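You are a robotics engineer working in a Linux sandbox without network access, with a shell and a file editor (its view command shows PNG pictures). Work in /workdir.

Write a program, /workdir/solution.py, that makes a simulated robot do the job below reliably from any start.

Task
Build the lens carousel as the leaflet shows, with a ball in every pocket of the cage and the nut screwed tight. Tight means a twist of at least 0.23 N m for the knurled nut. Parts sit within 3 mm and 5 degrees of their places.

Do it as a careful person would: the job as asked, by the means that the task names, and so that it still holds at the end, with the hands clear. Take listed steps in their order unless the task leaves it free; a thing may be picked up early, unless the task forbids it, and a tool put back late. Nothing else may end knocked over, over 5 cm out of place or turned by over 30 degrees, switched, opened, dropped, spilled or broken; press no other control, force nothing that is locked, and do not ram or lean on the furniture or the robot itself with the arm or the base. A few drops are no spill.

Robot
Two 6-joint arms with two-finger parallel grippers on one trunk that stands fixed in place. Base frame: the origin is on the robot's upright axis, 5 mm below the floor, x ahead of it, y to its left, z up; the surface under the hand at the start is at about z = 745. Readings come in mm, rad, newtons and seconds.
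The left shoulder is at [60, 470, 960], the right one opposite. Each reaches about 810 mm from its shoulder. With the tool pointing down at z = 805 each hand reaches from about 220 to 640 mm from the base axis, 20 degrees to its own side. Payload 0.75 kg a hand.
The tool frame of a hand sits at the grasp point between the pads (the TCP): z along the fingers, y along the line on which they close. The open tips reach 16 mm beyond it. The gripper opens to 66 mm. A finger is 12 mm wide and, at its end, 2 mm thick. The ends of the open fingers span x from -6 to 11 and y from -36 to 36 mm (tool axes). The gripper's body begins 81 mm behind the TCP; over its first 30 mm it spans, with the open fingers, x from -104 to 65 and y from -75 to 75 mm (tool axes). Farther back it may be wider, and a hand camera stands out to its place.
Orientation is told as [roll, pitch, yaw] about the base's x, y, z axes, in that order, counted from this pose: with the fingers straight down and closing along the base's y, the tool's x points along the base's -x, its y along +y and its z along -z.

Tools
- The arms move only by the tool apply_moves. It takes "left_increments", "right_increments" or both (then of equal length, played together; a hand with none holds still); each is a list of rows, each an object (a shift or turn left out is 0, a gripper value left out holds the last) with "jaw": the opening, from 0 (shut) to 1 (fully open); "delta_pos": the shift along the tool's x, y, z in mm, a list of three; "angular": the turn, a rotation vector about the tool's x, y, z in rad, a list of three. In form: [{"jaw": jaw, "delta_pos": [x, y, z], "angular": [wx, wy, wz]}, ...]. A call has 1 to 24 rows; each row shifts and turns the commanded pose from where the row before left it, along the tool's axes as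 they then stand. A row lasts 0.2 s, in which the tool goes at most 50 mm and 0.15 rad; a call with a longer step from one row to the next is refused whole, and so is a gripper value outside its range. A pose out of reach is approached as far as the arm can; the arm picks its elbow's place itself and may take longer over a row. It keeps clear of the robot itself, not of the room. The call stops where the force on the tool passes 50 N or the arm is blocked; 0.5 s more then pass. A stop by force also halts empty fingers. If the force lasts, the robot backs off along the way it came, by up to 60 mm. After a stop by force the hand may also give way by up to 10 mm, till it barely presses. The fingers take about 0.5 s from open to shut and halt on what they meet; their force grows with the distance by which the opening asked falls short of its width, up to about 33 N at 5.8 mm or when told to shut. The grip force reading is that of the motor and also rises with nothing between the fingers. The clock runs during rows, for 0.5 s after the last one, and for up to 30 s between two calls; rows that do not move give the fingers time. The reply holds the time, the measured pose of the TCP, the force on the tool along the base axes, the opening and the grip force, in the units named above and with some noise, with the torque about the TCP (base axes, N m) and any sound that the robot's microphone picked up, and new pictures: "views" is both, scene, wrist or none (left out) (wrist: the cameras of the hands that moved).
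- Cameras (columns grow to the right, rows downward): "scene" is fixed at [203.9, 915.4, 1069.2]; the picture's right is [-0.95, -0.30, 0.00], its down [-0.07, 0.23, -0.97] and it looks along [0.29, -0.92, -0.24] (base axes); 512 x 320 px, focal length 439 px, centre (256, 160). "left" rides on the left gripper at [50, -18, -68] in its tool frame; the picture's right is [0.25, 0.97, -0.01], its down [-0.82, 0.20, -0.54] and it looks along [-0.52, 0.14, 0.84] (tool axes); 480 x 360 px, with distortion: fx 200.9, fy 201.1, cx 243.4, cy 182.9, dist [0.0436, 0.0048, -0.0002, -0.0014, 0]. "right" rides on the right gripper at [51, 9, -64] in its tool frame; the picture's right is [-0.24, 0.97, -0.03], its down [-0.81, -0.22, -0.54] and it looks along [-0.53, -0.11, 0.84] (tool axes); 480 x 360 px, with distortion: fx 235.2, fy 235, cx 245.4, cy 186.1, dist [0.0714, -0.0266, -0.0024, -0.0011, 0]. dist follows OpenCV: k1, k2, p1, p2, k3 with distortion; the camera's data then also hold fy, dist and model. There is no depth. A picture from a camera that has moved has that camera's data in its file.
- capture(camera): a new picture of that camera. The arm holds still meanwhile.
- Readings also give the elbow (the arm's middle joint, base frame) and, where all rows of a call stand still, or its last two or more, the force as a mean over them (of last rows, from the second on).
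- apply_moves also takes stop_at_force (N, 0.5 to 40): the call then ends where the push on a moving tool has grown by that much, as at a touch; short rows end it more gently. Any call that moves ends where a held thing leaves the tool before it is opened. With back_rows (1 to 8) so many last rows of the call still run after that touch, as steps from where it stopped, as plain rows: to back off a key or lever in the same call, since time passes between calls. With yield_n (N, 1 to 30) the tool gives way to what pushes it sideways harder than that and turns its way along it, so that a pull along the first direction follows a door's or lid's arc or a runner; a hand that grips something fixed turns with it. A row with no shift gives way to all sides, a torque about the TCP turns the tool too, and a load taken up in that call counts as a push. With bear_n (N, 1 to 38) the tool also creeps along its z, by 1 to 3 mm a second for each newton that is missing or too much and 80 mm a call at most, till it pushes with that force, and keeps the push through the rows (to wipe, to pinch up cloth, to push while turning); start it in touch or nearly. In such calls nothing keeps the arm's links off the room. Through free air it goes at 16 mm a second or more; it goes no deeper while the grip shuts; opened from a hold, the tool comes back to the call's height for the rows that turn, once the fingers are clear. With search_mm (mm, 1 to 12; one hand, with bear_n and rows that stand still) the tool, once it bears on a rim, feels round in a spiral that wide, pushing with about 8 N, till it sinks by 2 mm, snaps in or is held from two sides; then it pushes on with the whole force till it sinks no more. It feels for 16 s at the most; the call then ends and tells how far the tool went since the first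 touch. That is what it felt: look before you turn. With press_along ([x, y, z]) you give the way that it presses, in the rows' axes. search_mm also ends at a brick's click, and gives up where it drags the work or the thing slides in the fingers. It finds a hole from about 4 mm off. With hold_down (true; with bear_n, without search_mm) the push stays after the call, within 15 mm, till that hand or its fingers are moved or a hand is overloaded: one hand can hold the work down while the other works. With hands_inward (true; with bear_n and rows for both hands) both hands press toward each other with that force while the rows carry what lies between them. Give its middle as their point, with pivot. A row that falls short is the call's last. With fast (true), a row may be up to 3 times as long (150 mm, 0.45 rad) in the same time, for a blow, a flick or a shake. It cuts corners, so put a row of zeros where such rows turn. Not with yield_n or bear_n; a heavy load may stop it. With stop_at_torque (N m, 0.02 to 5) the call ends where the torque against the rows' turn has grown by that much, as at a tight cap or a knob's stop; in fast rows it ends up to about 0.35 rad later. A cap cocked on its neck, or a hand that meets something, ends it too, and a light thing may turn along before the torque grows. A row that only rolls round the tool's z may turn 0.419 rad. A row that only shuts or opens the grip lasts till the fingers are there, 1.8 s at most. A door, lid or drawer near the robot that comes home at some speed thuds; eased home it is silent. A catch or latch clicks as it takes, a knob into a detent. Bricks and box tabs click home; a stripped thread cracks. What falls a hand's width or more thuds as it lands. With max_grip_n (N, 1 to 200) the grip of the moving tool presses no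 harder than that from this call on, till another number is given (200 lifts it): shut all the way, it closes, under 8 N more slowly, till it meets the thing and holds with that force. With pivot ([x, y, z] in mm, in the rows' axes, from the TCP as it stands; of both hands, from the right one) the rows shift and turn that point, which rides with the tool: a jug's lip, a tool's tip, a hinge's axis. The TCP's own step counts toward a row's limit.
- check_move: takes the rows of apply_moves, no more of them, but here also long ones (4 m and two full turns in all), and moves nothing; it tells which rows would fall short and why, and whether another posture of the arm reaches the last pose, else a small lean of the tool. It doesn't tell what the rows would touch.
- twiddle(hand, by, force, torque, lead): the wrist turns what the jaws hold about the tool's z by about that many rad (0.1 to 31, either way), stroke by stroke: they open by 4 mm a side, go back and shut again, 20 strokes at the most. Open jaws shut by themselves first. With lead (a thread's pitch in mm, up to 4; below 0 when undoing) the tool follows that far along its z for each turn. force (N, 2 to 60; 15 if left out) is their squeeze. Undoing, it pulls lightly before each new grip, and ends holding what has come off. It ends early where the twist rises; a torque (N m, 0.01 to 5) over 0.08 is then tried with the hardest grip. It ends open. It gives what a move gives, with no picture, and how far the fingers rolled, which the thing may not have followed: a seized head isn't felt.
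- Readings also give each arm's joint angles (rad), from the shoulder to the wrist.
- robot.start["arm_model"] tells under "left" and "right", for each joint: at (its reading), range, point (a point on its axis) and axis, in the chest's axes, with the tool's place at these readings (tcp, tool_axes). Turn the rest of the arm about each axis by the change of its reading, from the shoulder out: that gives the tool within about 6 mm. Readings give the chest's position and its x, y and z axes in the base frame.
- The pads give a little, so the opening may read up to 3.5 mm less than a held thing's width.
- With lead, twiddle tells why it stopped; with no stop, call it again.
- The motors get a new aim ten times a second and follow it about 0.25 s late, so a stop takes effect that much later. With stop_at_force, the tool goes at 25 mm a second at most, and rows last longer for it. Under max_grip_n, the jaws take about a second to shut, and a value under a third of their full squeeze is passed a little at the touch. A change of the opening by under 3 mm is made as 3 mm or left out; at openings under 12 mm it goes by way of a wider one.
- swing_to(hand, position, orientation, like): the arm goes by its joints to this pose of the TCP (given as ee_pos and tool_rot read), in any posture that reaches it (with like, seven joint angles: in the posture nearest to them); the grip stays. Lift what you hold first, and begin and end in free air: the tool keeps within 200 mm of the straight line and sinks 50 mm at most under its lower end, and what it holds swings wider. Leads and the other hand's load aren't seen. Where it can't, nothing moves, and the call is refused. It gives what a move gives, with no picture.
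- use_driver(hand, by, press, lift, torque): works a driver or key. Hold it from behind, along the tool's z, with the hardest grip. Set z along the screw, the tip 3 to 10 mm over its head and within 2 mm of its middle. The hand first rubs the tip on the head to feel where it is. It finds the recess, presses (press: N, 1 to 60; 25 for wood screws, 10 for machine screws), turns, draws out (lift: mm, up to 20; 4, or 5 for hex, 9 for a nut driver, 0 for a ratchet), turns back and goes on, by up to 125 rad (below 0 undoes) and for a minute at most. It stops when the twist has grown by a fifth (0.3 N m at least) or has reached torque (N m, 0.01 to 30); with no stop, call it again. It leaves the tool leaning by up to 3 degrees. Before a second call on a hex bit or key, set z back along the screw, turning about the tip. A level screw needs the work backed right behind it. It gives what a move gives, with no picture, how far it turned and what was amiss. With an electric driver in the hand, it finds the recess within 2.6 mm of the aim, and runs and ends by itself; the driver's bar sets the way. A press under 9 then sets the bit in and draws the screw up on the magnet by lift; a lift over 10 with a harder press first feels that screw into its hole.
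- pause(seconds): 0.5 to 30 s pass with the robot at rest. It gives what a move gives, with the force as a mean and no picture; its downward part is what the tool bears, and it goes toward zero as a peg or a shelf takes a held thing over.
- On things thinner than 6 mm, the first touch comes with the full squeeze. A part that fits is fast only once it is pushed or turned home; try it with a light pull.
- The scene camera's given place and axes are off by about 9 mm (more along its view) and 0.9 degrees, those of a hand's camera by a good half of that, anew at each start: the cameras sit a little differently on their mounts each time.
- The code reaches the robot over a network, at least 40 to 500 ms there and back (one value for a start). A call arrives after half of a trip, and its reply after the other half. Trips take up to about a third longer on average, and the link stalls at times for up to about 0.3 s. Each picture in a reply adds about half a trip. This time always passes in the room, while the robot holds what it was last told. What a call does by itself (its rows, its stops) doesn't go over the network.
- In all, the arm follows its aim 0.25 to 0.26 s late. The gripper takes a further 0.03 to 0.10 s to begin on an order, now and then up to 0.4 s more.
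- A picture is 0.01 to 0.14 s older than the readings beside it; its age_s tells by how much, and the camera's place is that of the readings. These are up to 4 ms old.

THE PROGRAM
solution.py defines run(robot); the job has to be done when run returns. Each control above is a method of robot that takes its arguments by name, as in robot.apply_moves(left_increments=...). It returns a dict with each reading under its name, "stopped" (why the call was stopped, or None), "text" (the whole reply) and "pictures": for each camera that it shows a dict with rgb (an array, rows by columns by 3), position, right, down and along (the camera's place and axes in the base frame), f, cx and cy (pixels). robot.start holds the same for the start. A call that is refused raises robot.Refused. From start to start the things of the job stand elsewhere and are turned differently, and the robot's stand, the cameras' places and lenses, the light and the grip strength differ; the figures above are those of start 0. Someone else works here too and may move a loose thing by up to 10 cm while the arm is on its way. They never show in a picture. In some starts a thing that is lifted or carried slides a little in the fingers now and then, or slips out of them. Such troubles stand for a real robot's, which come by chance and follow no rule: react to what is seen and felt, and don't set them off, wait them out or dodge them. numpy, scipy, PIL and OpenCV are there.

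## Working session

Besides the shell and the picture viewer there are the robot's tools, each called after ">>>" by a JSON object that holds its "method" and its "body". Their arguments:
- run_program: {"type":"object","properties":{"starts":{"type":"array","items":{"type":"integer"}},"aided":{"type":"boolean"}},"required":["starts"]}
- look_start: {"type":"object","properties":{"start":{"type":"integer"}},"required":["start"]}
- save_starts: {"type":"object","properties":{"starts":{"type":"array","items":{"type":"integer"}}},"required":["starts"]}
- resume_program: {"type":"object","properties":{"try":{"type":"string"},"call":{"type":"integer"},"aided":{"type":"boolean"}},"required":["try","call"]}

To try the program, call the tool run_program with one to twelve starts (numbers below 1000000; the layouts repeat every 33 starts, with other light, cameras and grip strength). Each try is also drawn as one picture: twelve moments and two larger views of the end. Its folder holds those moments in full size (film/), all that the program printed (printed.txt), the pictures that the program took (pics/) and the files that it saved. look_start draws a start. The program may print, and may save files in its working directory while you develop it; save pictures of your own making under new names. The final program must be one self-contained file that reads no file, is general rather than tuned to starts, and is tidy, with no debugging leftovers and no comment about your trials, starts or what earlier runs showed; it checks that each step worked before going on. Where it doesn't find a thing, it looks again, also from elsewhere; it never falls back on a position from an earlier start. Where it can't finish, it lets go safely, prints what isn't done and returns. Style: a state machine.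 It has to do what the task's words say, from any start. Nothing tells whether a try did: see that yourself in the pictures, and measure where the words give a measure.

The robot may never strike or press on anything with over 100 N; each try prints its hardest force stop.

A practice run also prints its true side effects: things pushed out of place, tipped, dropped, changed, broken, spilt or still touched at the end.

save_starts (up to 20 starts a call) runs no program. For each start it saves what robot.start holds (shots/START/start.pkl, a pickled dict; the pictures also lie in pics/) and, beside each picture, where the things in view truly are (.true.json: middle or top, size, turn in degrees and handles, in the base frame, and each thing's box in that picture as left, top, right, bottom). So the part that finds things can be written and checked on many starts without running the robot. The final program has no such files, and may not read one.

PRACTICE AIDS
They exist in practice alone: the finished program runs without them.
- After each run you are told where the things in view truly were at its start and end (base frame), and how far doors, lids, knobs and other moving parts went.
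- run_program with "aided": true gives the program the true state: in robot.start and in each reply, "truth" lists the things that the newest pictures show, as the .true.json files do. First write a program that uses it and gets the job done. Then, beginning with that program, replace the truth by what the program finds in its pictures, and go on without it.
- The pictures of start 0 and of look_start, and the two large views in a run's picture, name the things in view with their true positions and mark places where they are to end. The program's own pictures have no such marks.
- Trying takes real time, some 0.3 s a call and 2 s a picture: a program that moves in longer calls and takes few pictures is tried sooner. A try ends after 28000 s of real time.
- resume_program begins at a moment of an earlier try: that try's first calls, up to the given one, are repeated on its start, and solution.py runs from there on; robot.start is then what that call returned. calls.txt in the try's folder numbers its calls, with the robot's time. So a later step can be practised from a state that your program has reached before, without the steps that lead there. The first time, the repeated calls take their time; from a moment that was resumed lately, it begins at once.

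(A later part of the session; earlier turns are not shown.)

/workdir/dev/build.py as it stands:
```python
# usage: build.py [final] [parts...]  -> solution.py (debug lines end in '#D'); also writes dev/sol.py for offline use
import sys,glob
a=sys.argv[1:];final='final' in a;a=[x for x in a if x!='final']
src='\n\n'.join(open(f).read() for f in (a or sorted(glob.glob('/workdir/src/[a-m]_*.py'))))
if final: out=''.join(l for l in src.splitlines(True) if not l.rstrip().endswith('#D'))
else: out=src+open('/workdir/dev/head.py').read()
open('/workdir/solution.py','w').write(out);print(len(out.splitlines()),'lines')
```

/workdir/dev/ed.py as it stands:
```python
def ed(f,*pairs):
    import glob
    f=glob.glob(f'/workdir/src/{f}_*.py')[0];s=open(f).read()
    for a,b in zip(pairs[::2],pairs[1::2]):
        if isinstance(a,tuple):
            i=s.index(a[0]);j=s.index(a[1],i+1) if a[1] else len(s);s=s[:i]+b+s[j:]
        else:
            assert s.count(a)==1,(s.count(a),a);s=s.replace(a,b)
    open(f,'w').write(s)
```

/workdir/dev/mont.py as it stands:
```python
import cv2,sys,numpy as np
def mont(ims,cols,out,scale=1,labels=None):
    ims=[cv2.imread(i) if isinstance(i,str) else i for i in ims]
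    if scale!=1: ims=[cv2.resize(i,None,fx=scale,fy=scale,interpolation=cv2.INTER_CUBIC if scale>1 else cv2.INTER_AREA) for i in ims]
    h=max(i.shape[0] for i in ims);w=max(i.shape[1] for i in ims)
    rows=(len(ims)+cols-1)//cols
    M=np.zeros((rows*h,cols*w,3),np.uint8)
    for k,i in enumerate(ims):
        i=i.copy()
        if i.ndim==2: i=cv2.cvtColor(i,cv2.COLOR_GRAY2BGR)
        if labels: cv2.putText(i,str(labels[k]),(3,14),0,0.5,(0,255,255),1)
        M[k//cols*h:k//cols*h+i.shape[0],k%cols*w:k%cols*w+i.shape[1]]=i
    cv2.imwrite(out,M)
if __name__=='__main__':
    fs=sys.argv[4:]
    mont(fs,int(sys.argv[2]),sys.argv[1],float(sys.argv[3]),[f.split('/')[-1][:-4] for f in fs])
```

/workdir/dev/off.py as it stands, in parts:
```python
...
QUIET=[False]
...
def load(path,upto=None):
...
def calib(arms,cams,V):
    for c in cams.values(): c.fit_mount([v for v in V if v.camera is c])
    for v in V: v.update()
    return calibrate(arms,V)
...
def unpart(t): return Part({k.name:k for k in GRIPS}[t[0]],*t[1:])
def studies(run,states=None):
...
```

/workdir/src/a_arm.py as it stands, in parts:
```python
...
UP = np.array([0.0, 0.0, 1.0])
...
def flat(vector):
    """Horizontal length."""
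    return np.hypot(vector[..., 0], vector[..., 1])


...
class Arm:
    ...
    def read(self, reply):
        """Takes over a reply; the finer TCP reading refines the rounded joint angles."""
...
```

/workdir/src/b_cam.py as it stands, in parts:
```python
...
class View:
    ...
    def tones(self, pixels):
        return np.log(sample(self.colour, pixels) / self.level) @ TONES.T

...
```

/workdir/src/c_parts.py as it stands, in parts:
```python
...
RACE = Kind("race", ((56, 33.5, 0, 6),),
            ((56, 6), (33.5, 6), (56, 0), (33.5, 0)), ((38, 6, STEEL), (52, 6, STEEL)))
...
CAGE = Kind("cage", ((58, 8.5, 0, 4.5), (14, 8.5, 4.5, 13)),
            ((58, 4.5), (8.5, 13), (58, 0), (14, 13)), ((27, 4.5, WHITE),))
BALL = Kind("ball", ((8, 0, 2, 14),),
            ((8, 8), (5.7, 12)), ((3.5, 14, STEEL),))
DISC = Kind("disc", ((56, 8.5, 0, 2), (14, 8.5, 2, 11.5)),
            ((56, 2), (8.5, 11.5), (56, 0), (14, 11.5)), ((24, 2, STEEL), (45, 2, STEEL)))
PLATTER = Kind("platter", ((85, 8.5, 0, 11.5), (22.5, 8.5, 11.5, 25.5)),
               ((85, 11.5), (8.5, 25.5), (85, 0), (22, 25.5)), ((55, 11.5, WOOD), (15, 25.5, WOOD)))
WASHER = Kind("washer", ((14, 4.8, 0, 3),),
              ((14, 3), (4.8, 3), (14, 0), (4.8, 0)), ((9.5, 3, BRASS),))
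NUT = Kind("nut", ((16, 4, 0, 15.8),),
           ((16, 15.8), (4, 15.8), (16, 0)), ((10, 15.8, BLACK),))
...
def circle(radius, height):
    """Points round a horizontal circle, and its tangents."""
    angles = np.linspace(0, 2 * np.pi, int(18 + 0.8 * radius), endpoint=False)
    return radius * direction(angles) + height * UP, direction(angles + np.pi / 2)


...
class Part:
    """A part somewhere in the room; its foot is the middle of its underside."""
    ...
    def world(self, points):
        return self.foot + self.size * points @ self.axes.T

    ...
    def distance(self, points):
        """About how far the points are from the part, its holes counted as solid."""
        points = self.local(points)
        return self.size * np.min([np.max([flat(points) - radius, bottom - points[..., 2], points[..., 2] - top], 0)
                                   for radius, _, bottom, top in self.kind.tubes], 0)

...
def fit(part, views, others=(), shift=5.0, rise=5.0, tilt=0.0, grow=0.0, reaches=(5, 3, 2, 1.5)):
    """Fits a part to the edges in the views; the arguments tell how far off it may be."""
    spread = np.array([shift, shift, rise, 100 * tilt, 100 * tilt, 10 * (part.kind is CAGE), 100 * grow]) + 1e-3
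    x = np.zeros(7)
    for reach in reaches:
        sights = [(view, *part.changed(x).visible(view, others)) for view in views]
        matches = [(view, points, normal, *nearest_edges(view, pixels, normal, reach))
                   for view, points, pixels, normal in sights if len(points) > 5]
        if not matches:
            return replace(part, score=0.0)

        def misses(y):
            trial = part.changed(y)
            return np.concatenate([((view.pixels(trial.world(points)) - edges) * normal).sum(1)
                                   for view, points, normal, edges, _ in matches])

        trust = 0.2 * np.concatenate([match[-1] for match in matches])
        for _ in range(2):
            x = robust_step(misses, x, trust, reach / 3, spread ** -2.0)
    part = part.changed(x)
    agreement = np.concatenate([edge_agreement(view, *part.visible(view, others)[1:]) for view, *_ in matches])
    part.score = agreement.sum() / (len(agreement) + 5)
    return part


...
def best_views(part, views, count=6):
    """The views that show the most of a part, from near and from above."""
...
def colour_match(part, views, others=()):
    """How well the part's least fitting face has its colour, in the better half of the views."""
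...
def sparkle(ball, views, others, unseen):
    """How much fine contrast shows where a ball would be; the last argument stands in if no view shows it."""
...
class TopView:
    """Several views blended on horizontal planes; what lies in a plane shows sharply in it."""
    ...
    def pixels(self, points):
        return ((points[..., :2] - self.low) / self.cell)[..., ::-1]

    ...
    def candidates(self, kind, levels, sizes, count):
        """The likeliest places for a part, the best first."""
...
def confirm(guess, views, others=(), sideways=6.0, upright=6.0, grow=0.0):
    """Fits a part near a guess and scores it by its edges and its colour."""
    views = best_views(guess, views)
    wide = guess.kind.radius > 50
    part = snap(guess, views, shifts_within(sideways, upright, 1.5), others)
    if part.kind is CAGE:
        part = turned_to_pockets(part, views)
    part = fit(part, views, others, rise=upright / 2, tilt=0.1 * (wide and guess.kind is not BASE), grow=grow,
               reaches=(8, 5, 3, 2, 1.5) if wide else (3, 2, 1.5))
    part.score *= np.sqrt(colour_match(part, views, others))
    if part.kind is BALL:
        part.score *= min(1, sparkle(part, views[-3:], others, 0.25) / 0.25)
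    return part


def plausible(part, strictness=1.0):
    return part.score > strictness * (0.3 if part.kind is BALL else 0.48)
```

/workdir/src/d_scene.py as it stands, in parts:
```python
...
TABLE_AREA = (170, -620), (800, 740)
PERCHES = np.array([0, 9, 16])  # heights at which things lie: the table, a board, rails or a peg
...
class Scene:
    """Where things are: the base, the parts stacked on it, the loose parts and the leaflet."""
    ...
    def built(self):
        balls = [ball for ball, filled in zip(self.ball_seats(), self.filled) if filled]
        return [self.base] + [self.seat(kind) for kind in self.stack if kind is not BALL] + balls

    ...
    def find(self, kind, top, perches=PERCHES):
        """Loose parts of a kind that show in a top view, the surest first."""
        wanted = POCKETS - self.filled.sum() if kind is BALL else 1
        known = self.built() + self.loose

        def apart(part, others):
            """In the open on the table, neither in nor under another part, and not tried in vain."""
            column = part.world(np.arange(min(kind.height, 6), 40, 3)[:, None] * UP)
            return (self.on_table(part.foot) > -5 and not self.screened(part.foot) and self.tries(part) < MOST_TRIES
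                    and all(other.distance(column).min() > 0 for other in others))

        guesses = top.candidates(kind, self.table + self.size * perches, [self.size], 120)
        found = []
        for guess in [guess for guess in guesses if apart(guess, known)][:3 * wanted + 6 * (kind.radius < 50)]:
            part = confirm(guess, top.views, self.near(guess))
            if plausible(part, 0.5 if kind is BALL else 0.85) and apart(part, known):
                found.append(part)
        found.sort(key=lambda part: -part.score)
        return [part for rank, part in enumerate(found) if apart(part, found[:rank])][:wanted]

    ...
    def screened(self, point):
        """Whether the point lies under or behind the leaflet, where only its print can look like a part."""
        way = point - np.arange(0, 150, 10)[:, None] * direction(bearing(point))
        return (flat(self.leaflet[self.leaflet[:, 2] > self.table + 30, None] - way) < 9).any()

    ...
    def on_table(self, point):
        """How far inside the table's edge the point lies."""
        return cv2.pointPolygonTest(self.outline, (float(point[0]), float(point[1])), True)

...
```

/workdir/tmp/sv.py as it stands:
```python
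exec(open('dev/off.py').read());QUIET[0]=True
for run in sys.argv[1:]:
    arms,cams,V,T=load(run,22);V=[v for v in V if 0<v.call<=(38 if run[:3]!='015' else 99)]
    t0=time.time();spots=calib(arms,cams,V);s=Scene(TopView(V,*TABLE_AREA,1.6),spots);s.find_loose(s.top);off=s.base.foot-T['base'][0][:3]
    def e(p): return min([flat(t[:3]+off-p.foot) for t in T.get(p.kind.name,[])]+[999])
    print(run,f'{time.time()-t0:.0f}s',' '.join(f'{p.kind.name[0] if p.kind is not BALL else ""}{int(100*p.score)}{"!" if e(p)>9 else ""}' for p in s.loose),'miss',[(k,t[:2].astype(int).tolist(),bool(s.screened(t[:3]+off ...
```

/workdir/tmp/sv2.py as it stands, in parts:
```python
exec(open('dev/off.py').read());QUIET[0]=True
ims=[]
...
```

View /workdir/tmp/m.png

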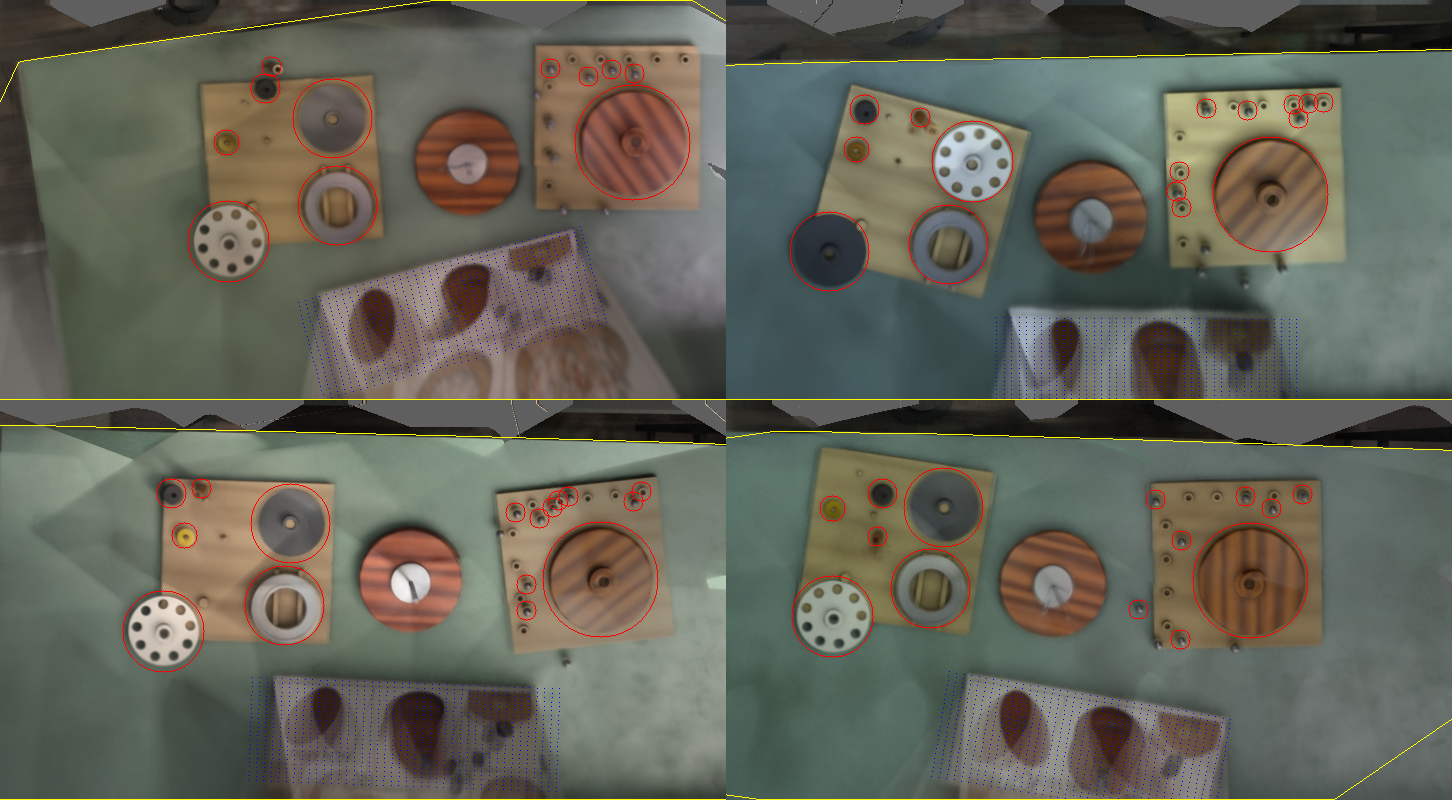

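```bash
cd /workdir && cat > tmp/sv3.py <<'E'
exec(open('dev/off.py').read());QUIET[0]=True
R=[]
for run in sys.argv[2:]:
    arms,cams,V,T=load(run,22);V=[v for v in V if 0<v.call<=(38 if run[:3]!='015' else 99)]
    spots=calib(arms,cams,V);s=Scene(TopView(V,*TABLE_AREA,1.6),spots);off=s.base.foot-T['base'][0][:3]
    for k in (PLATTER,CAGE,RACE,DISC,NUT,WASHER): s.loose+=s.find(k,s.top)
    off=s.loose[0].foot-T['platter'][0][:3]
    G=[g for g in s.top.candidates(BALL,s.table+s.size*PERCHES,[s.size],300) if s.on_table(g.foot)>-5 and not s.screened(g.foot) and all(o.distance(g.world(np.arange(6,40,3)[:,None]*UP)).min()>0 for o in s.built()+s.loose)]
    def feats(p,lab,rank):
        vs=best_views(p,V);t=np.concatenate([v.tones(v.pixels(p.world(circle(3.5,14)[0]))) for v in vs[-3:]]);sp=sparkle(p,vs[-3:],[],.25);cm=colour_match(p,vs)
        R.append((lab,rank,p.score,p.score/np.sqrt(cm+1e-6)/min(1,sp/.25),cm,sp,*np.median(t,0),int(run[-2:]),p.foot[2]-s.table))
    for t in T['ball']:
        r=[i for i,g in enumerate(G) if flat(g.foot-t[:3]-off)<9]
        feats(confirm(G[r[0]] if r else Part(BALL,t[:3]+off,s.size),V),1,r[0] if r else -1)
    for i,g in enumerate(G[:60]):
        if all(flat(g.foot-t[:3]-off)>14 for t in T['ball']): feats(confirm(g,V),0,i)
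pickle.dump(R,open(sys.argv[1],'wb'))
E
export OMP_NUM_THREADS=1; python tmp/sv3.py tmp/r1.pkl 015_start{34,36,38,39,40,42} & python tmp/sv3.py tmp/r2.pkl 020_start{33,35,37,41,44,45}; wait; python - <<'E'
import pickle,numpy as np
np.set_printoptions(precision=2,suppress=True,linewidth=200)
R=np.array(pickle.load(open('/workdir/tmp/r1.pkl','rb'))+pickle.load(open('/workdir/tmp/r2.pkl','rb')));T=R[R[:,0]==1,1:];F=R[(R[:,0]==0)&(R[:,2]>.15),1:]
print('rank score edge cm sp bright red yellow start z');print(len(T),len(F));print(np.percentile(T,[0,5,25,50,75,95,100],axis=0));print(np.percentile(F,[0,5,25,50,75,95,100],axis=0));print(T[(T[:,1]<.15)|(T[:,0]<0)|(T[:,0]>32)])
E
```

```text
rank score edge cm sp bright red yellow start z
108 56
[[-1.    0.01  0.15  0.13  0.02 -0.51 -0.09 -0.02 33.   -7.47]
 [ 2.    0.07  0.22  0.88  0.07 -0.37 -0.06  0.01 33.   -0.9 ]
 [ 6.75  0.21  0.42  0.99  0.13 -0.24  0.03  0.05 35.75  7.74]
 [11.    0.33  0.52  1.    0.16 -0.16  0.07  0.08 38.5   8.43]
 [15.    0.46  0.58  1.    0.2  -0.05  0.1   0.13 41.25  9.41]
 [29.    0.59  0.66  1.    0.26  0.07  0.14  0.22 45.   13.69]
 [42.    0.74  0.74  1.    0.35  0.1   0.24  0.55 45.   16.44]]
[[ 0.    0.15  0.28  0.11  0.05 -0.75 -0.17  0.01 33.   -6.77]
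 [ 0.    0.16  0.37  0.25  0.06 -0.56 -0.15  0.02 33.    0.03]
 [ 2.75  0.19  0.49  0.49  0.08 -0.42  0.01  0.15 37.    1.51]
 [17.5   0.23  0.53  0.64  0.16 -0.3   0.11  0.34 39.    2.39]
 [25.    0.28  0.7   0.99  0.21 -0.15  0.18  0.38 40.    4.05]
 [41.5   0.36  0.77  1.    0.25  0.04  0.23  0.46 42.5   9.19]
 [55.    0.4   0.79  1.    0.26  0.1   0.47  0.56 45.   25.33]]
[[33.    0.07  0.22  0.75  0.09 -0.32  0.2   0.31 34.    1.96]
 [22.    0.05  0.26  0.94  0.05 -0.1   0.08  0.26 36.   -7.47]
 [-1.    0.21  0.44  1.    0.12 -0.24  0.    0.06 39.   -1.58]
 [36.    0.14  0.39  1.    0.09 -0.51 -0.08 -0.   42.   -3.29]
 [30.    0.04  0.15  0.86  0.07 -0.4   0.07  0.12 33.    2.69]
 [20.    0.11  0.21  1.    0.13  0.08  0.01  0.01 33.   10.17]
 [17.    0.12  0.21  1.    0.15  0.01  0.09  0.07 35.   -0.06]
 [42.    0.19  0.32  1.    0.15 -0.02  0.07  0.06 35.    8.25]
 [17.    0.13  0.21  1.    0.16  0.01  0.06  0.13 37.    8.55]
 [35.    0.01  0.33  0.13  0.02 -0.16  0.24  0.55 37.    2.92]
 [29.    0.05  0.16  1.    0.08 -0.03  0.03 -0.02 41.   12.63]
 [11.    0.09  0.46  0.96  0.05  0.05  0.14  0.08 41.   14.66]
 [12.    0.08  0.28  0.95  0.07  0.1   0.15  0.11 41.   11.4 ]
 [ 8.    0.09  0.3   1.    0.08  0.02  0.07  0.02 41.   15.  ]
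 [ 7.    0.12  0.43  1.    0.07  0.1   0.13  0.05 41.   16.44]
 [ 9.    0.12  0.34  0.39  0.14 -0.18  0.22  0.37 44.   -1.3 ]
 [25.    0.07  0.22  0.77  0.09 -0.33  0.16  0.27 44.   -4.64]]
```

```bash
cd /workdir && cat > tmp/e1.py <<'E'
exec(open('dev/ed.py').read())
ed('c',('    part.score *= np.sqrt(colour_match(part, views, others))','    return part\n'),'''    colour = colour_match(part, views, others)
    if part.kind is BALL:
        part.score *= colour ** 2 * min(1, sparkle(part, views[-3:], others, 0.25) / 0.25)
    else:
        part.score *= np.sqrt(colour)
''','(0.3 if part.kind is BALL else 0.48)','(0.26 if part.kind is BALL else 0.48)')
ed('d','known = self.built() + self.loose\n','known = self.built() + [part for part in self.loose if part.kind is not BALL or kind is BALL]\n',
'[self.size], 120)','[self.size], 200)','[:3 * wanted + 6 * (kind.radius < 50)]','[:400 // kind.radius]')
E
python tmp/e1.py && python dev/build.py && cat > tmp/bt.py <<'E'
exec(open('dev/off.py').read());QUIET[0]=True
B=pickle.load(open('tmp/b1.pkl','rb'))+pickle.load(open('tmp/b2.pkl','rb'));R=[]
for run in sorted({b[0] for b in B}):
    for d in studies(run,('take','search')):
        for b in B:
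            if b[0]==run and b[1]==d.views[0].call:
                p=confirm(unpart(b[3]),d.views);big=any(flat(t[:3]-p.foot)<t[5]/2+5 for k in('cage','disc','platter','race','nut','washer','bush') for t in d.T.get(k,[]))
                R.append((b[2],p.score,b[4],d.scene.screened(p.foot),big))
R=np.array(R,float);np.set_printoptions(precision=2)
print('true centred',np.sort(R[(R[:,0]==1)&(R[:,2]<15),1])[:8],'all',np.percentile(R[R[:,0]==1,1],[5,10,25,50]),'screened true',R[R[:,0]==1,3].sum());print('false',np.sort(R[(R[:,0]==0)&(R[:,3]==0)&(R[:,4]==0),1])[-12:])
E
OMP_NUM_THREADS=1 python tmp/bt.py; OMP_NUM_THREADS=1 python tmp/sv.py 020_start41 015_start42
```

```text
1707 lines
true centred [0.24 0.31 0.38 0.39 0.42 0.46 0.47 0.47] all [0.23 0.26 0.43 0.52] screened true 0.0
false [0.15 0.16 0.16 0.16 0.21 0.27 0.3  0.31 0.38 0.39 0.39 0.42]
020_start41 22s p74 c84 r80 d74 n75 w68 b66 26 23 19 17 miss [('ball', [502, 462], False), ('ball', [416, 378], False), ('ball', [317, 351], False), ('ball', [501, 395], False), ('ball', [363, 372], False)]
015_start42 24s p69 c80 r74 d69 n82 w69 b69 46 41 40 38 36 29 25! 16 16! miss [('ball', [598, 248], False), ('ball', [624, 318], False)]
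```

>>> {"method": "run_program", "body": {"starts": [33,34,35,36,37,41,44,45], "aided": true}}

```text
start 33: the program ran to its end; ended at 1571 s after 749 calls; force stops 0; side effects: none; picture: runs/021_start33/film.png
truly, at the start (base frame, mm): spindle base middle [466.0, 14.0, 787.0], turned 78.0 degrees; grooved race middle [473.0, -181.0, 765.0], turned 76.0 degrees; bronze bush middle [389.0, -264.0, 776.0], turned 3.0 degrees; ball cage middle [518.0, -337.0, 761.0], turned 92.0 degrees; steel ball middle [323.0, 413.0, 767.0], turned -89.0 degrees; steel ball middle [565.0, 304.0, 762.0], turned 21.0 degrees; steel ball middle [325.0, 321.0, 767.0], turned -89.0 degrees; steel ball middle [396.0, 219.0, 762.0], turned 49.0 degrees; steel ball middle [344.0, 364.0, 762.0], turned 147.0 degrees; steel ball middle [554.0, 218.0, 762.0], turned -106.0 degrees; steel ball middle [507.0, 152.0, 753.0], turned 156.0 degrees; steel ball middle [560.0, 181.0, 762.0], turned 85.0 degrees; steel ball middle [332.0, 177.0, 762.0], turned 140.0 degrees; thrust disc middle [343.0, -159.0, 760.0], turned -17.0 degrees; acacia platter middle [460.0, 330.0, 767.0], turned -177.0 degrees; brass washer middle [344.0, -336.0, 763.0], turned 97.0 degrees
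truly, at the end (base frame, mm): spindle base middle [430.0, 63.0, 787.0], turned 78.0 degrees; grooved race middle [433.0, 61.0, 769.0], turned 61.0 degrees; bronze bush middle [389.0, -264.0, 776.0], turned 3.0 degrees; ball cage middle [518.0, -337.0, 761.0], turned 92.0 degrees; steel ball middle [323.0, 413.0, 767.0], turned -89.0 degrees; steel ball middle [565.0, 304.0, 762.0], turned 21.0 degrees; steel ball middle [325.0, 321.0, 767.0], turned -89.0 degrees; steel ball middle [396.0, 219.0, 762.0], turned 49.0 degrees; steel ball middle [344.0, 364.0, 762.0], turned 147.0 degrees; steel ball middle [554.0, 218.0, 762.0], turned -106.0 degrees; steel ball middle [507.0, 152.0, 753.0], turned 156.0 degrees; steel ball middle [560.0, 181.0, 762.0], turned 85.0 degrees; steel ball middle [332.0, 177.0, 762.0], turned 140.0 degrees; thrust disc middle [343.0, -159.0, 760.0], turned -17.0 degrees; acacia platter middle [460.0, 330.0, 767.0], turned -177.0 degrees; brass washer middle [344.0, -336.0, 763.0], turned 97.0 degrees
Not done: the race is not in place; the bush is not in place; the cage is not in place; the ball is not in place; the disc is not in place; the platter is not in place; the washer is not in place; the nut is not in place; the nut is not tight

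start 34: the program ran to its end; ended at 965 s after 648 calls; force stops 0; side effects: none; picture: runs/021_start34/film.png
truly, at the start (base frame, mm): spindle base middle [432.0, 71.0, 788.0], turned -33.0 degrees; grooved race middle [464.0, -134.0, 765.0], turned -96.0 degrees; bronze bush middle [280.0, -207.0, 776.0], turned -78.0 degrees; ball cage middle [318.0, -122.0, 760.0], turned -76.0 degrees; steel ball middle [333.0, 395.0, 762.0], turned -166.0 degrees; steel ball middle [481.0, 252.0, 762.0], turned 3.0 degrees; steel ball middle [568.0, 295.0, 762.0], turned 49.0 degrees; steel ball middle [359.0, 330.0, 762.0], turned 54.0 degrees; steel ball middle [323.0, 296.0, 762.0], turned 21.0 degrees; steel ball middle [374.0, 249.0, 762.0], turned -4.0 degrees; steel ball middle [546.0, 262.0, 762.0], turned 95.0 degrees; steel ball middle [537.0, 224.0, 762.0], turned -75.0 degrees; steel ball middle [449.0, 251.0, 762.0], turned -176.0 degrees; thrust disc middle [449.0, -287.0, 759.0], turned -113.0 degrees; acacia platter middle [463.0, 365.0, 767.0], turned -147.0 degrees; brass washer middle [329.0, -312.0, 762.0], turned -96.0 degrees
truly, at the end (base frame, mm): spindle base middle [428.0, 79.0, 788.0], turned -117.0 degrees; grooved race middle [428.0, 79.0, 765.0], turned -126.0 degrees; ball cage middle [427.0, 79.0, 775.0], turned -140.0 degrees; acacia platter middle [428.0, 79.0, 799.0], turned 96.0 degrees; brass washer middle [428.0, 79.0, 816.0], turned 171.0 degrees; knurled nut middle [428.0, 79.0, 827.0], turned 3.0 degrees; platter board middle [433.0, 346.0, 752.0], turned -99.0 degrees; bearing board middle [384.0, -204.0, 756.0], turned -96.0 degrees
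The carousel is built and the nut is tight.

start 35: the program ran to its end; ended at 866 s after 683 calls; force stops 0; side effects: none; picture: runs/021_start35/film.png
truly, at the start (base frame, mm): spindle base middle [482.0, 102.0, 776.0], turned -79.0 degrees; grooved race middle [471.0, -108.0, 752.0], turned -93.0 degrees; bronze bush middle [363.0, -235.0, 764.0], turned -111.0 degrees; ball cage middle [471.0, -255.0, 748.0], turned 144.0 degrees; steel ball middle [342.0, 468.0, 749.0], turned -117.0 degrees; steel ball middle [478.0, 256.0, 749.0], turned -35.0 degrees; steel ball middle [601.0, 266.0, 740.0], turned -152.0 degrees; steel ball middle [579.0, 372.0, 749.0], turned -147.0 degrees; steel ball middle [306.0, 271.0, 749.0], turned -160.0 degrees; steel ball middle [334.0, 224.0, 749.0], turned -90.0 degrees; steel ball middle [573.0, 278.0, 749.0], turned -98.0 degrees; steel ball middle [419.0, 252.0, 749.0], turned 154.0 degrees; steel ball middle [385.0, 252.0, 749.0], turned 51.0 degrees; thrust disc middle [324.0, -107.0, 747.0], turned -175.0 degrees; acacia platter middle [473.0, 382.0, 754.0], turned -89.0 degrees; brass washer middle [357.0, -294.0, 750.0], turned 62.0 degrees
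truly, at the end (base frame, mm): spindle base middle [416.0, 63.0, 776.0], turned -78.0 degrees; grooved race middle [416.0, 62.0, 753.0], turned -118.0 degrees; ball cage middle [416.0, 63.0, 763.0], turned 171.0 degrees; acacia platter middle [416.0, 63.0, 787.0], turned -128.0 degrees; brass washer middle [415.0, 63.0, 804.0], turned 31.0 degrees; knurled nut middle [416.0, 63.0, 814.0], turned 68.0 degrees; platter board middle [446.0, 358.0, 740.0], turned -89.0 degrees; bearing board middle [390.0, -184.0, 743.0], turned -92.0 degrees
The carousel is built and the nut is tight.

start 36: the program ran to its end; ended at 3138 s after 1713 calls; force stops 0; side effects: none; picture: runs/021_start36/film.png
truly, at the start (base frame, mm): spindle base middle [491.0, -1.0, 792.0], turned -42.0 degrees; grooved race middle [503.0, -212.0, 769.0], turned 112.0 degrees; bronze bush middle [288.0, -279.0, 781.0], turned 93.0 degrees; ball cage middle [553.0, -420.0, 765.0], turned -12.0 degrees; steel ball middle [352.0, 418.0, 766.0], turned 60.0 degrees; steel ball middle [386.0, 341.0, 766.0], turned -50.0 degrees; steel ball middle [367.0, 288.0, 766.0], turned 128.0 degrees; steel ball middle [320.0, 172.0, 766.0], turned 137.0 degrees; steel ball middle [365.0, 260.0, 766.0], turned -177.0 degrees; steel ball middle [382.0, 179.0, 766.0], turned 4.0 degrees; steel ball middle [345.0, 221.0, 766.0], turned -139.0 degrees; steel ball middle [523.0, 137.0, 766.0], turned 158.0 degrees; steel ball middle [624.0, 217.0, 757.0], turned -67.0 degrees; thrust disc middle [363.0, -194.0, 764.0], turned 7.0 degrees; acacia platter middle [491.0, 286.0, 771.0], turned -90.0 degrees; brass washer middle [377.0, -380.0, 767.0], turned -75.0 degrees
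truly, at the end (base frame, mm): spindle base middle [400.0, 31.0, 792.0], turned -79.0 degrees; grooved race middle [399.0, 31.0, 769.0], turned 176.0 degrees; acacia platter middle [400.0, 31.0, 803.0], turned -124.0 degrees; brass washer middle [399.0, 31.0, 820.0], turned -30.0 degrees; knurled nut middle [400.0, 31.0, 830.0], turned -13.0 degrees; bearing board middle [428.0, -274.0, 760.0], turned -95.0 degrees; platter board middle [462.0, 268.0, 757.0], turned -99.0 degrees
Not done: the nut is not in place; the nut is not tight
The last trouble was: stopped in row 5 (left hand): the held thing left the tool; the commanded pose is now the measured one

start 37: the program ran to its end; ended at 1293 s after 869 calls; force stops 0; side effects: none; picture: runs/021_start37/film.png
truly, at the start (base frame, mm): spindle base middle [428.0, -30.0, 782.0], turned -87.0 degrees; grooved race middle [438.0, -224.0, 760.0], turned 79.0 degrees; bronze bush middle [307.0, -267.0, 771.0], turned 121.0 degrees; ball cage middle [422.0, -400.0, 756.0], turned 171.0 degrees; steel ball middle [398.0, 155.0, 758.0], turned 91.0 degrees; steel ball middle [562.0, 79.0, 758.0], turned -178.0 degrees; steel ball middle [360.0, 240.0, 758.0], turned 33.0 degrees; steel ball middle [591.0, 200.0, 758.0], turned 92.0 degrees; steel ball middle [342.0, 135.0, 758.0], turned -36.0 degrees; steel ball middle [428.0, 121.0, 763.0], turned -21.0 degrees; steel ball middle [374.0, 314.0, 762.0], turned -175.0 degrees; steel ball middle [431.0, 222.0, 758.0], turned -41.0 degrees; steel ball middle [364.0, 205.0, 758.0], turned 61.0 degrees; thrust disc middle [317.0, -166.0, 755.0], turned 32.0 degrees; acacia platter middle [549.0, 339.0, 762.0], turned 133.0 degrees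; brass washer middle [269.0, -334.0, 758.0], turned -103.0 degrees
truly, at the end (base frame, mm): spindle base middle [369.0, 20.0, 782.0], turned -87.0 degrees; grooved race middle [369.0, 21.0, 760.0], turned 161.0 degrees; ball cage middle [369.0, 21.0, 770.0], turned -107.0 degrees; acacia platter middle [369.0, 20.0, 792.0], turned 89.0 degrees; brass washer middle [368.0, 20.0, 808.0], turned -79.0 degrees; knurled nut middle [369.0, 20.0, 817.0], turned 3.0 degrees; bearing board middle [348.0, -257.0, 752.0], turned -115.0 degrees; platter board middle [466.0, 232.0, 749.0], turned -103.0 degrees
The carousel is built and the nut is tight.

start 41: the program ran to its end; ended at 2114 s after 1684 calls; force stops 0; side effects: none; picture: runs/021_start41/film.png
truly, at the start (base frame, mm): spindle base middle [429.0, 242.0, 791.0], turned -87.0 degrees; grooved race middle [498.0, 36.0, 769.0], turned -96.0 degrees; bronze bush middle [278.0, -69.0, 771.0], turned 54.0 degrees; ball cage middle [558.0, -137.0, 765.0], turned 46.0 degrees; steel ball middle [285.0, 508.0, 766.0], turned 17.0 degrees; steel ball middle [279.0, 472.0, 766.0], turned 0.0 degrees; steel ball middle [502.0, 462.0, 766.0], turned -168.0 degrees; steel ball middle [416.0, 378.0, 772.0], turned 5.0 degrees; steel ball middle [290.0, 435.0, 766.0], turned -6.0 degrees; steel ball middle [317.0, 351.0, 766.0], turned -92.0 degrees; steel ball middle [501.0, 395.0, 766.0], turned -163.0 degrees; steel ball middle [363.0, 372.0, 772.0], turned -89.0 degrees; thrust disc middle [360.0, 26.0, 764.0], turned -21.0 degrees; acacia platter middle [395.0, 505.0, 771.0], turned -142.0 degrees; brass washer middle [400.0, -143.0, 767.0], turned -106.0 degrees; knurled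 nut middle [312.0, -81.0, 766.0], turned 79.0 degrees
truly, at the end (base frame, mm): spindle base middle [291.0, 199.0, 791.0], turned -87.0 degrees; grooved race middle [291.0, 199.0, 769.0], turned -86.0 degrees; bronze bush middle [290.0, 199.0, 793.0], turned 17.0 degrees; ball cage middle [290.0, 199.0, 779.0], turned 65.0 degrees; steel ball middle [351.0, 116.0, 758.0], turned 59.0 degrees; steel ball middle [333.0, 102.0, 758.0], turned -17.0 degrees; steel ball middle [422.0, 148.0, 758.0], turned -89.0 degrees; steel ball middle [348.0, 100.0, 758.0], turned -69.0 degrees; steel ball middle [386.0, 99.0, 758.0], turned -140.0 degrees; steel ball middle [315.0, 163.0, 778.0], turned -142.0 degrees; steel ball middle [332.0, 189.0, 778.0], turned 44.0 degrees; steel ball middle [444.0, 115.0, 758.0], turned -104.0 degrees; thrust disc middle [370.0, 20.0, 764.0], turned -20.0 degrees; acacia platter middle [394.0, 506.0, 771.0], turned -143.0 degrees; brass washer middle [404.0, -150.0, 767.0], turned -107.0 degrees; knurled nut middle [318.0, -86.0, 766.0], turned 78.0 degrees
Not done: the ball is not in place; the disc is not in place; the platter is not in place; the washer is not in place; the nut is not in place; the nut is not tight
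The last trouble was: the fingers do not get down beside the ball

start 44: the program did not end by itself; ended at 67 s after 37 calls; force stops 0; side effects: none; picture: runs/021_start44/film.png
truly, at the start (base frame, mm): spindle base middle [480.0, 181.0, 777.0], turned -103.0 degrees; grooved race middle [571.0, -16.0, 757.0], turned -108.0 degrees; bronze bush middle [381.0, -169.0, 767.0], turned 59.0 degrees; ball cage middle [541.0, -142.0, 752.0], turned -174.0 degrees; steel ball middle [315.0, 554.0, 758.0], turned -85.0 degrees; steel ball middle [319.0, 511.0, 758.0], turned -85.0 degrees; steel ball middle [587.0, 337.0, 745.0], turned -100.0 degrees; steel ball middle [396.0, 586.0, 754.0], turned 125.0 degrees; steel ball middle [460.0, 368.0, 754.0], turned -72.0 degrees; steel ball middle [345.0, 334.0, 754.0], turned 14.0 degrees; steel ball middle [428.0, 360.0, 759.0], turned 47.0 degrees; steel ball middle [524.0, 361.0, 759.0], turned 80.0 degrees; steel ball middle [578.0, 408.0, 745.0], turned -54.0 degrees; thrust disc middle [445.0, 15.0, 752.0], turned 74.0 degrees; acacia platter middle [450.0, 485.0, 758.0], turned -29.0 degrees; brass washer middle [435.0, -152.0, 754.0], turned -92.0 degrees
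truly, at the end (base frame, mm): spindle base middle [480.0, 181.0, 777.0], turned -103.0 degrees; grooved race middle [571.0, -16.0, 757.0], turned -108.0 degrees; bronze bush middle [381.0, -169.0, 767.0], turned 59.0 degrees; ball cage middle [541.0, -142.0, 752.0], turned -174.0 degrees; steel ball middle [315.0, 554.0, 758.0], turned -85.0 degrees; steel ball middle [319.0, 511.0, 758.0], turned -85.0 degrees; steel ball middle [587.0, 337.0, 745.0], turned -100.0 degrees; steel ball middle [396.0, 586.0, 754.0], turned 125.0 degrees; steel ball middle [460.0, 368.0, 754.0], turned -72.0 degrees; steel ball middle [345.0, 334.0, 754.0], turned 14.0 degrees; steel ball middle [428.0, 360.0, 759.0], turned 47.0 degrees; steel ball middle [524.0, 361.0, 759.0], turned 80.0 degrees; steel ball middle [578.0, 408.0, 745.0], turned -54.0 degrees; thrust disc middle [445.0, 15.0, 752.0], turned 74.0 degrees; acacia platter middle [450.0, 485.0, 758.0], turned -29.0 degrees; brass washer middle [435.0, -152.0, 754.0], turned -92.0 degrees

start 45: the program ran to its end; ended at 980 s after 732 calls; force stops 0; side effects: none; picture: runs/021_start45/film.png
truly, at the start (base frame, mm): spindle base middle [485.0, 40.0, 788.0], turned -163.0 degrees; grooved race middle [557.0, -165.0, 766.0], turned -60.0 degrees; bronze bush middle [445.0, -284.0, 777.0], turned -130.0 degrees; ball cage middle [684.0, -296.0, 758.0], turned 45.0 degrees; steel ball middle [256.0, 390.0, 767.0], turned -77.0 degrees; steel ball middle [537.0, 227.0, 763.0], turned 29.0 degrees; steel ball middle [276.0, 299.0, 767.0], turned -77.0 degrees; steel ball middle [385.0, 193.0, 763.0], turned -3.0 degrees; steel ball middle [266.0, 344.0, 767.0], turned -178.0 degrees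; steel ball middle [521.0, 337.0, 763.0], turned 42.0 degrees; steel ball middle [527.0, 278.0, 763.0], turned 122.0 degrees; steel ball middle [431.0, 202.0, 763.0], turned -174.0 degrees; steel ball middle [500.0, 195.0, 763.0], turned 20.0 degrees; thrust disc middle [426.0, -191.0, 760.0], turned -165.0 degrees; acacia platter middle [409.0, 335.0, 767.0], turned 64.0 degrees; brass washer middle [490.0, -359.0, 763.0], turned -95.0 degrees
truly, at the end (base frame, mm): spindle base middle [426.0, 76.0, 788.0], turned 139.0 degrees; grooved race middle [426.0, 75.0, 766.0], turned -152.0 degrees; ball cage middle [427.0, 76.0, 775.0], turned 28.0 degrees; acacia platter middle [426.0, 76.0, 798.0], turned -18.0 degrees; brass washer middle [426.0, 76.0, 814.0], turned -138.0 degrees; knurled nut middle [426.0, 76.0, 824.0], turned -96.0 degrees; platter board middle [389.0, 307.0, 754.0], turned -77.0 degrees; bearing board middle [507.0, -248.0, 757.0], turned -78.0 degrees
The carousel is built and the nut is tight.
```

```bash
cd /workdir && ls && ls runs | tail -12 && cat runs/021_start44/printed.txt | tail -30 && wc -l src/*
```

```text
dev
pics
runs
shots
solution.py
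src
start0
tmp
020_start37
020_start41
020_start44
020_start45
021_start33
021_start34
021_start35
021_start36
021_start37
021_start41
021_start44
021_start45
  281 src/a_arm.py
  193 src/b_cam.py
  365 src/c_parts.py
  191 src/d_scene.py
  240 src/e_hand.py
  403 src/f_job.py
    5 src/x_k.py
   10 src/x_survey.py
 1688 total
```

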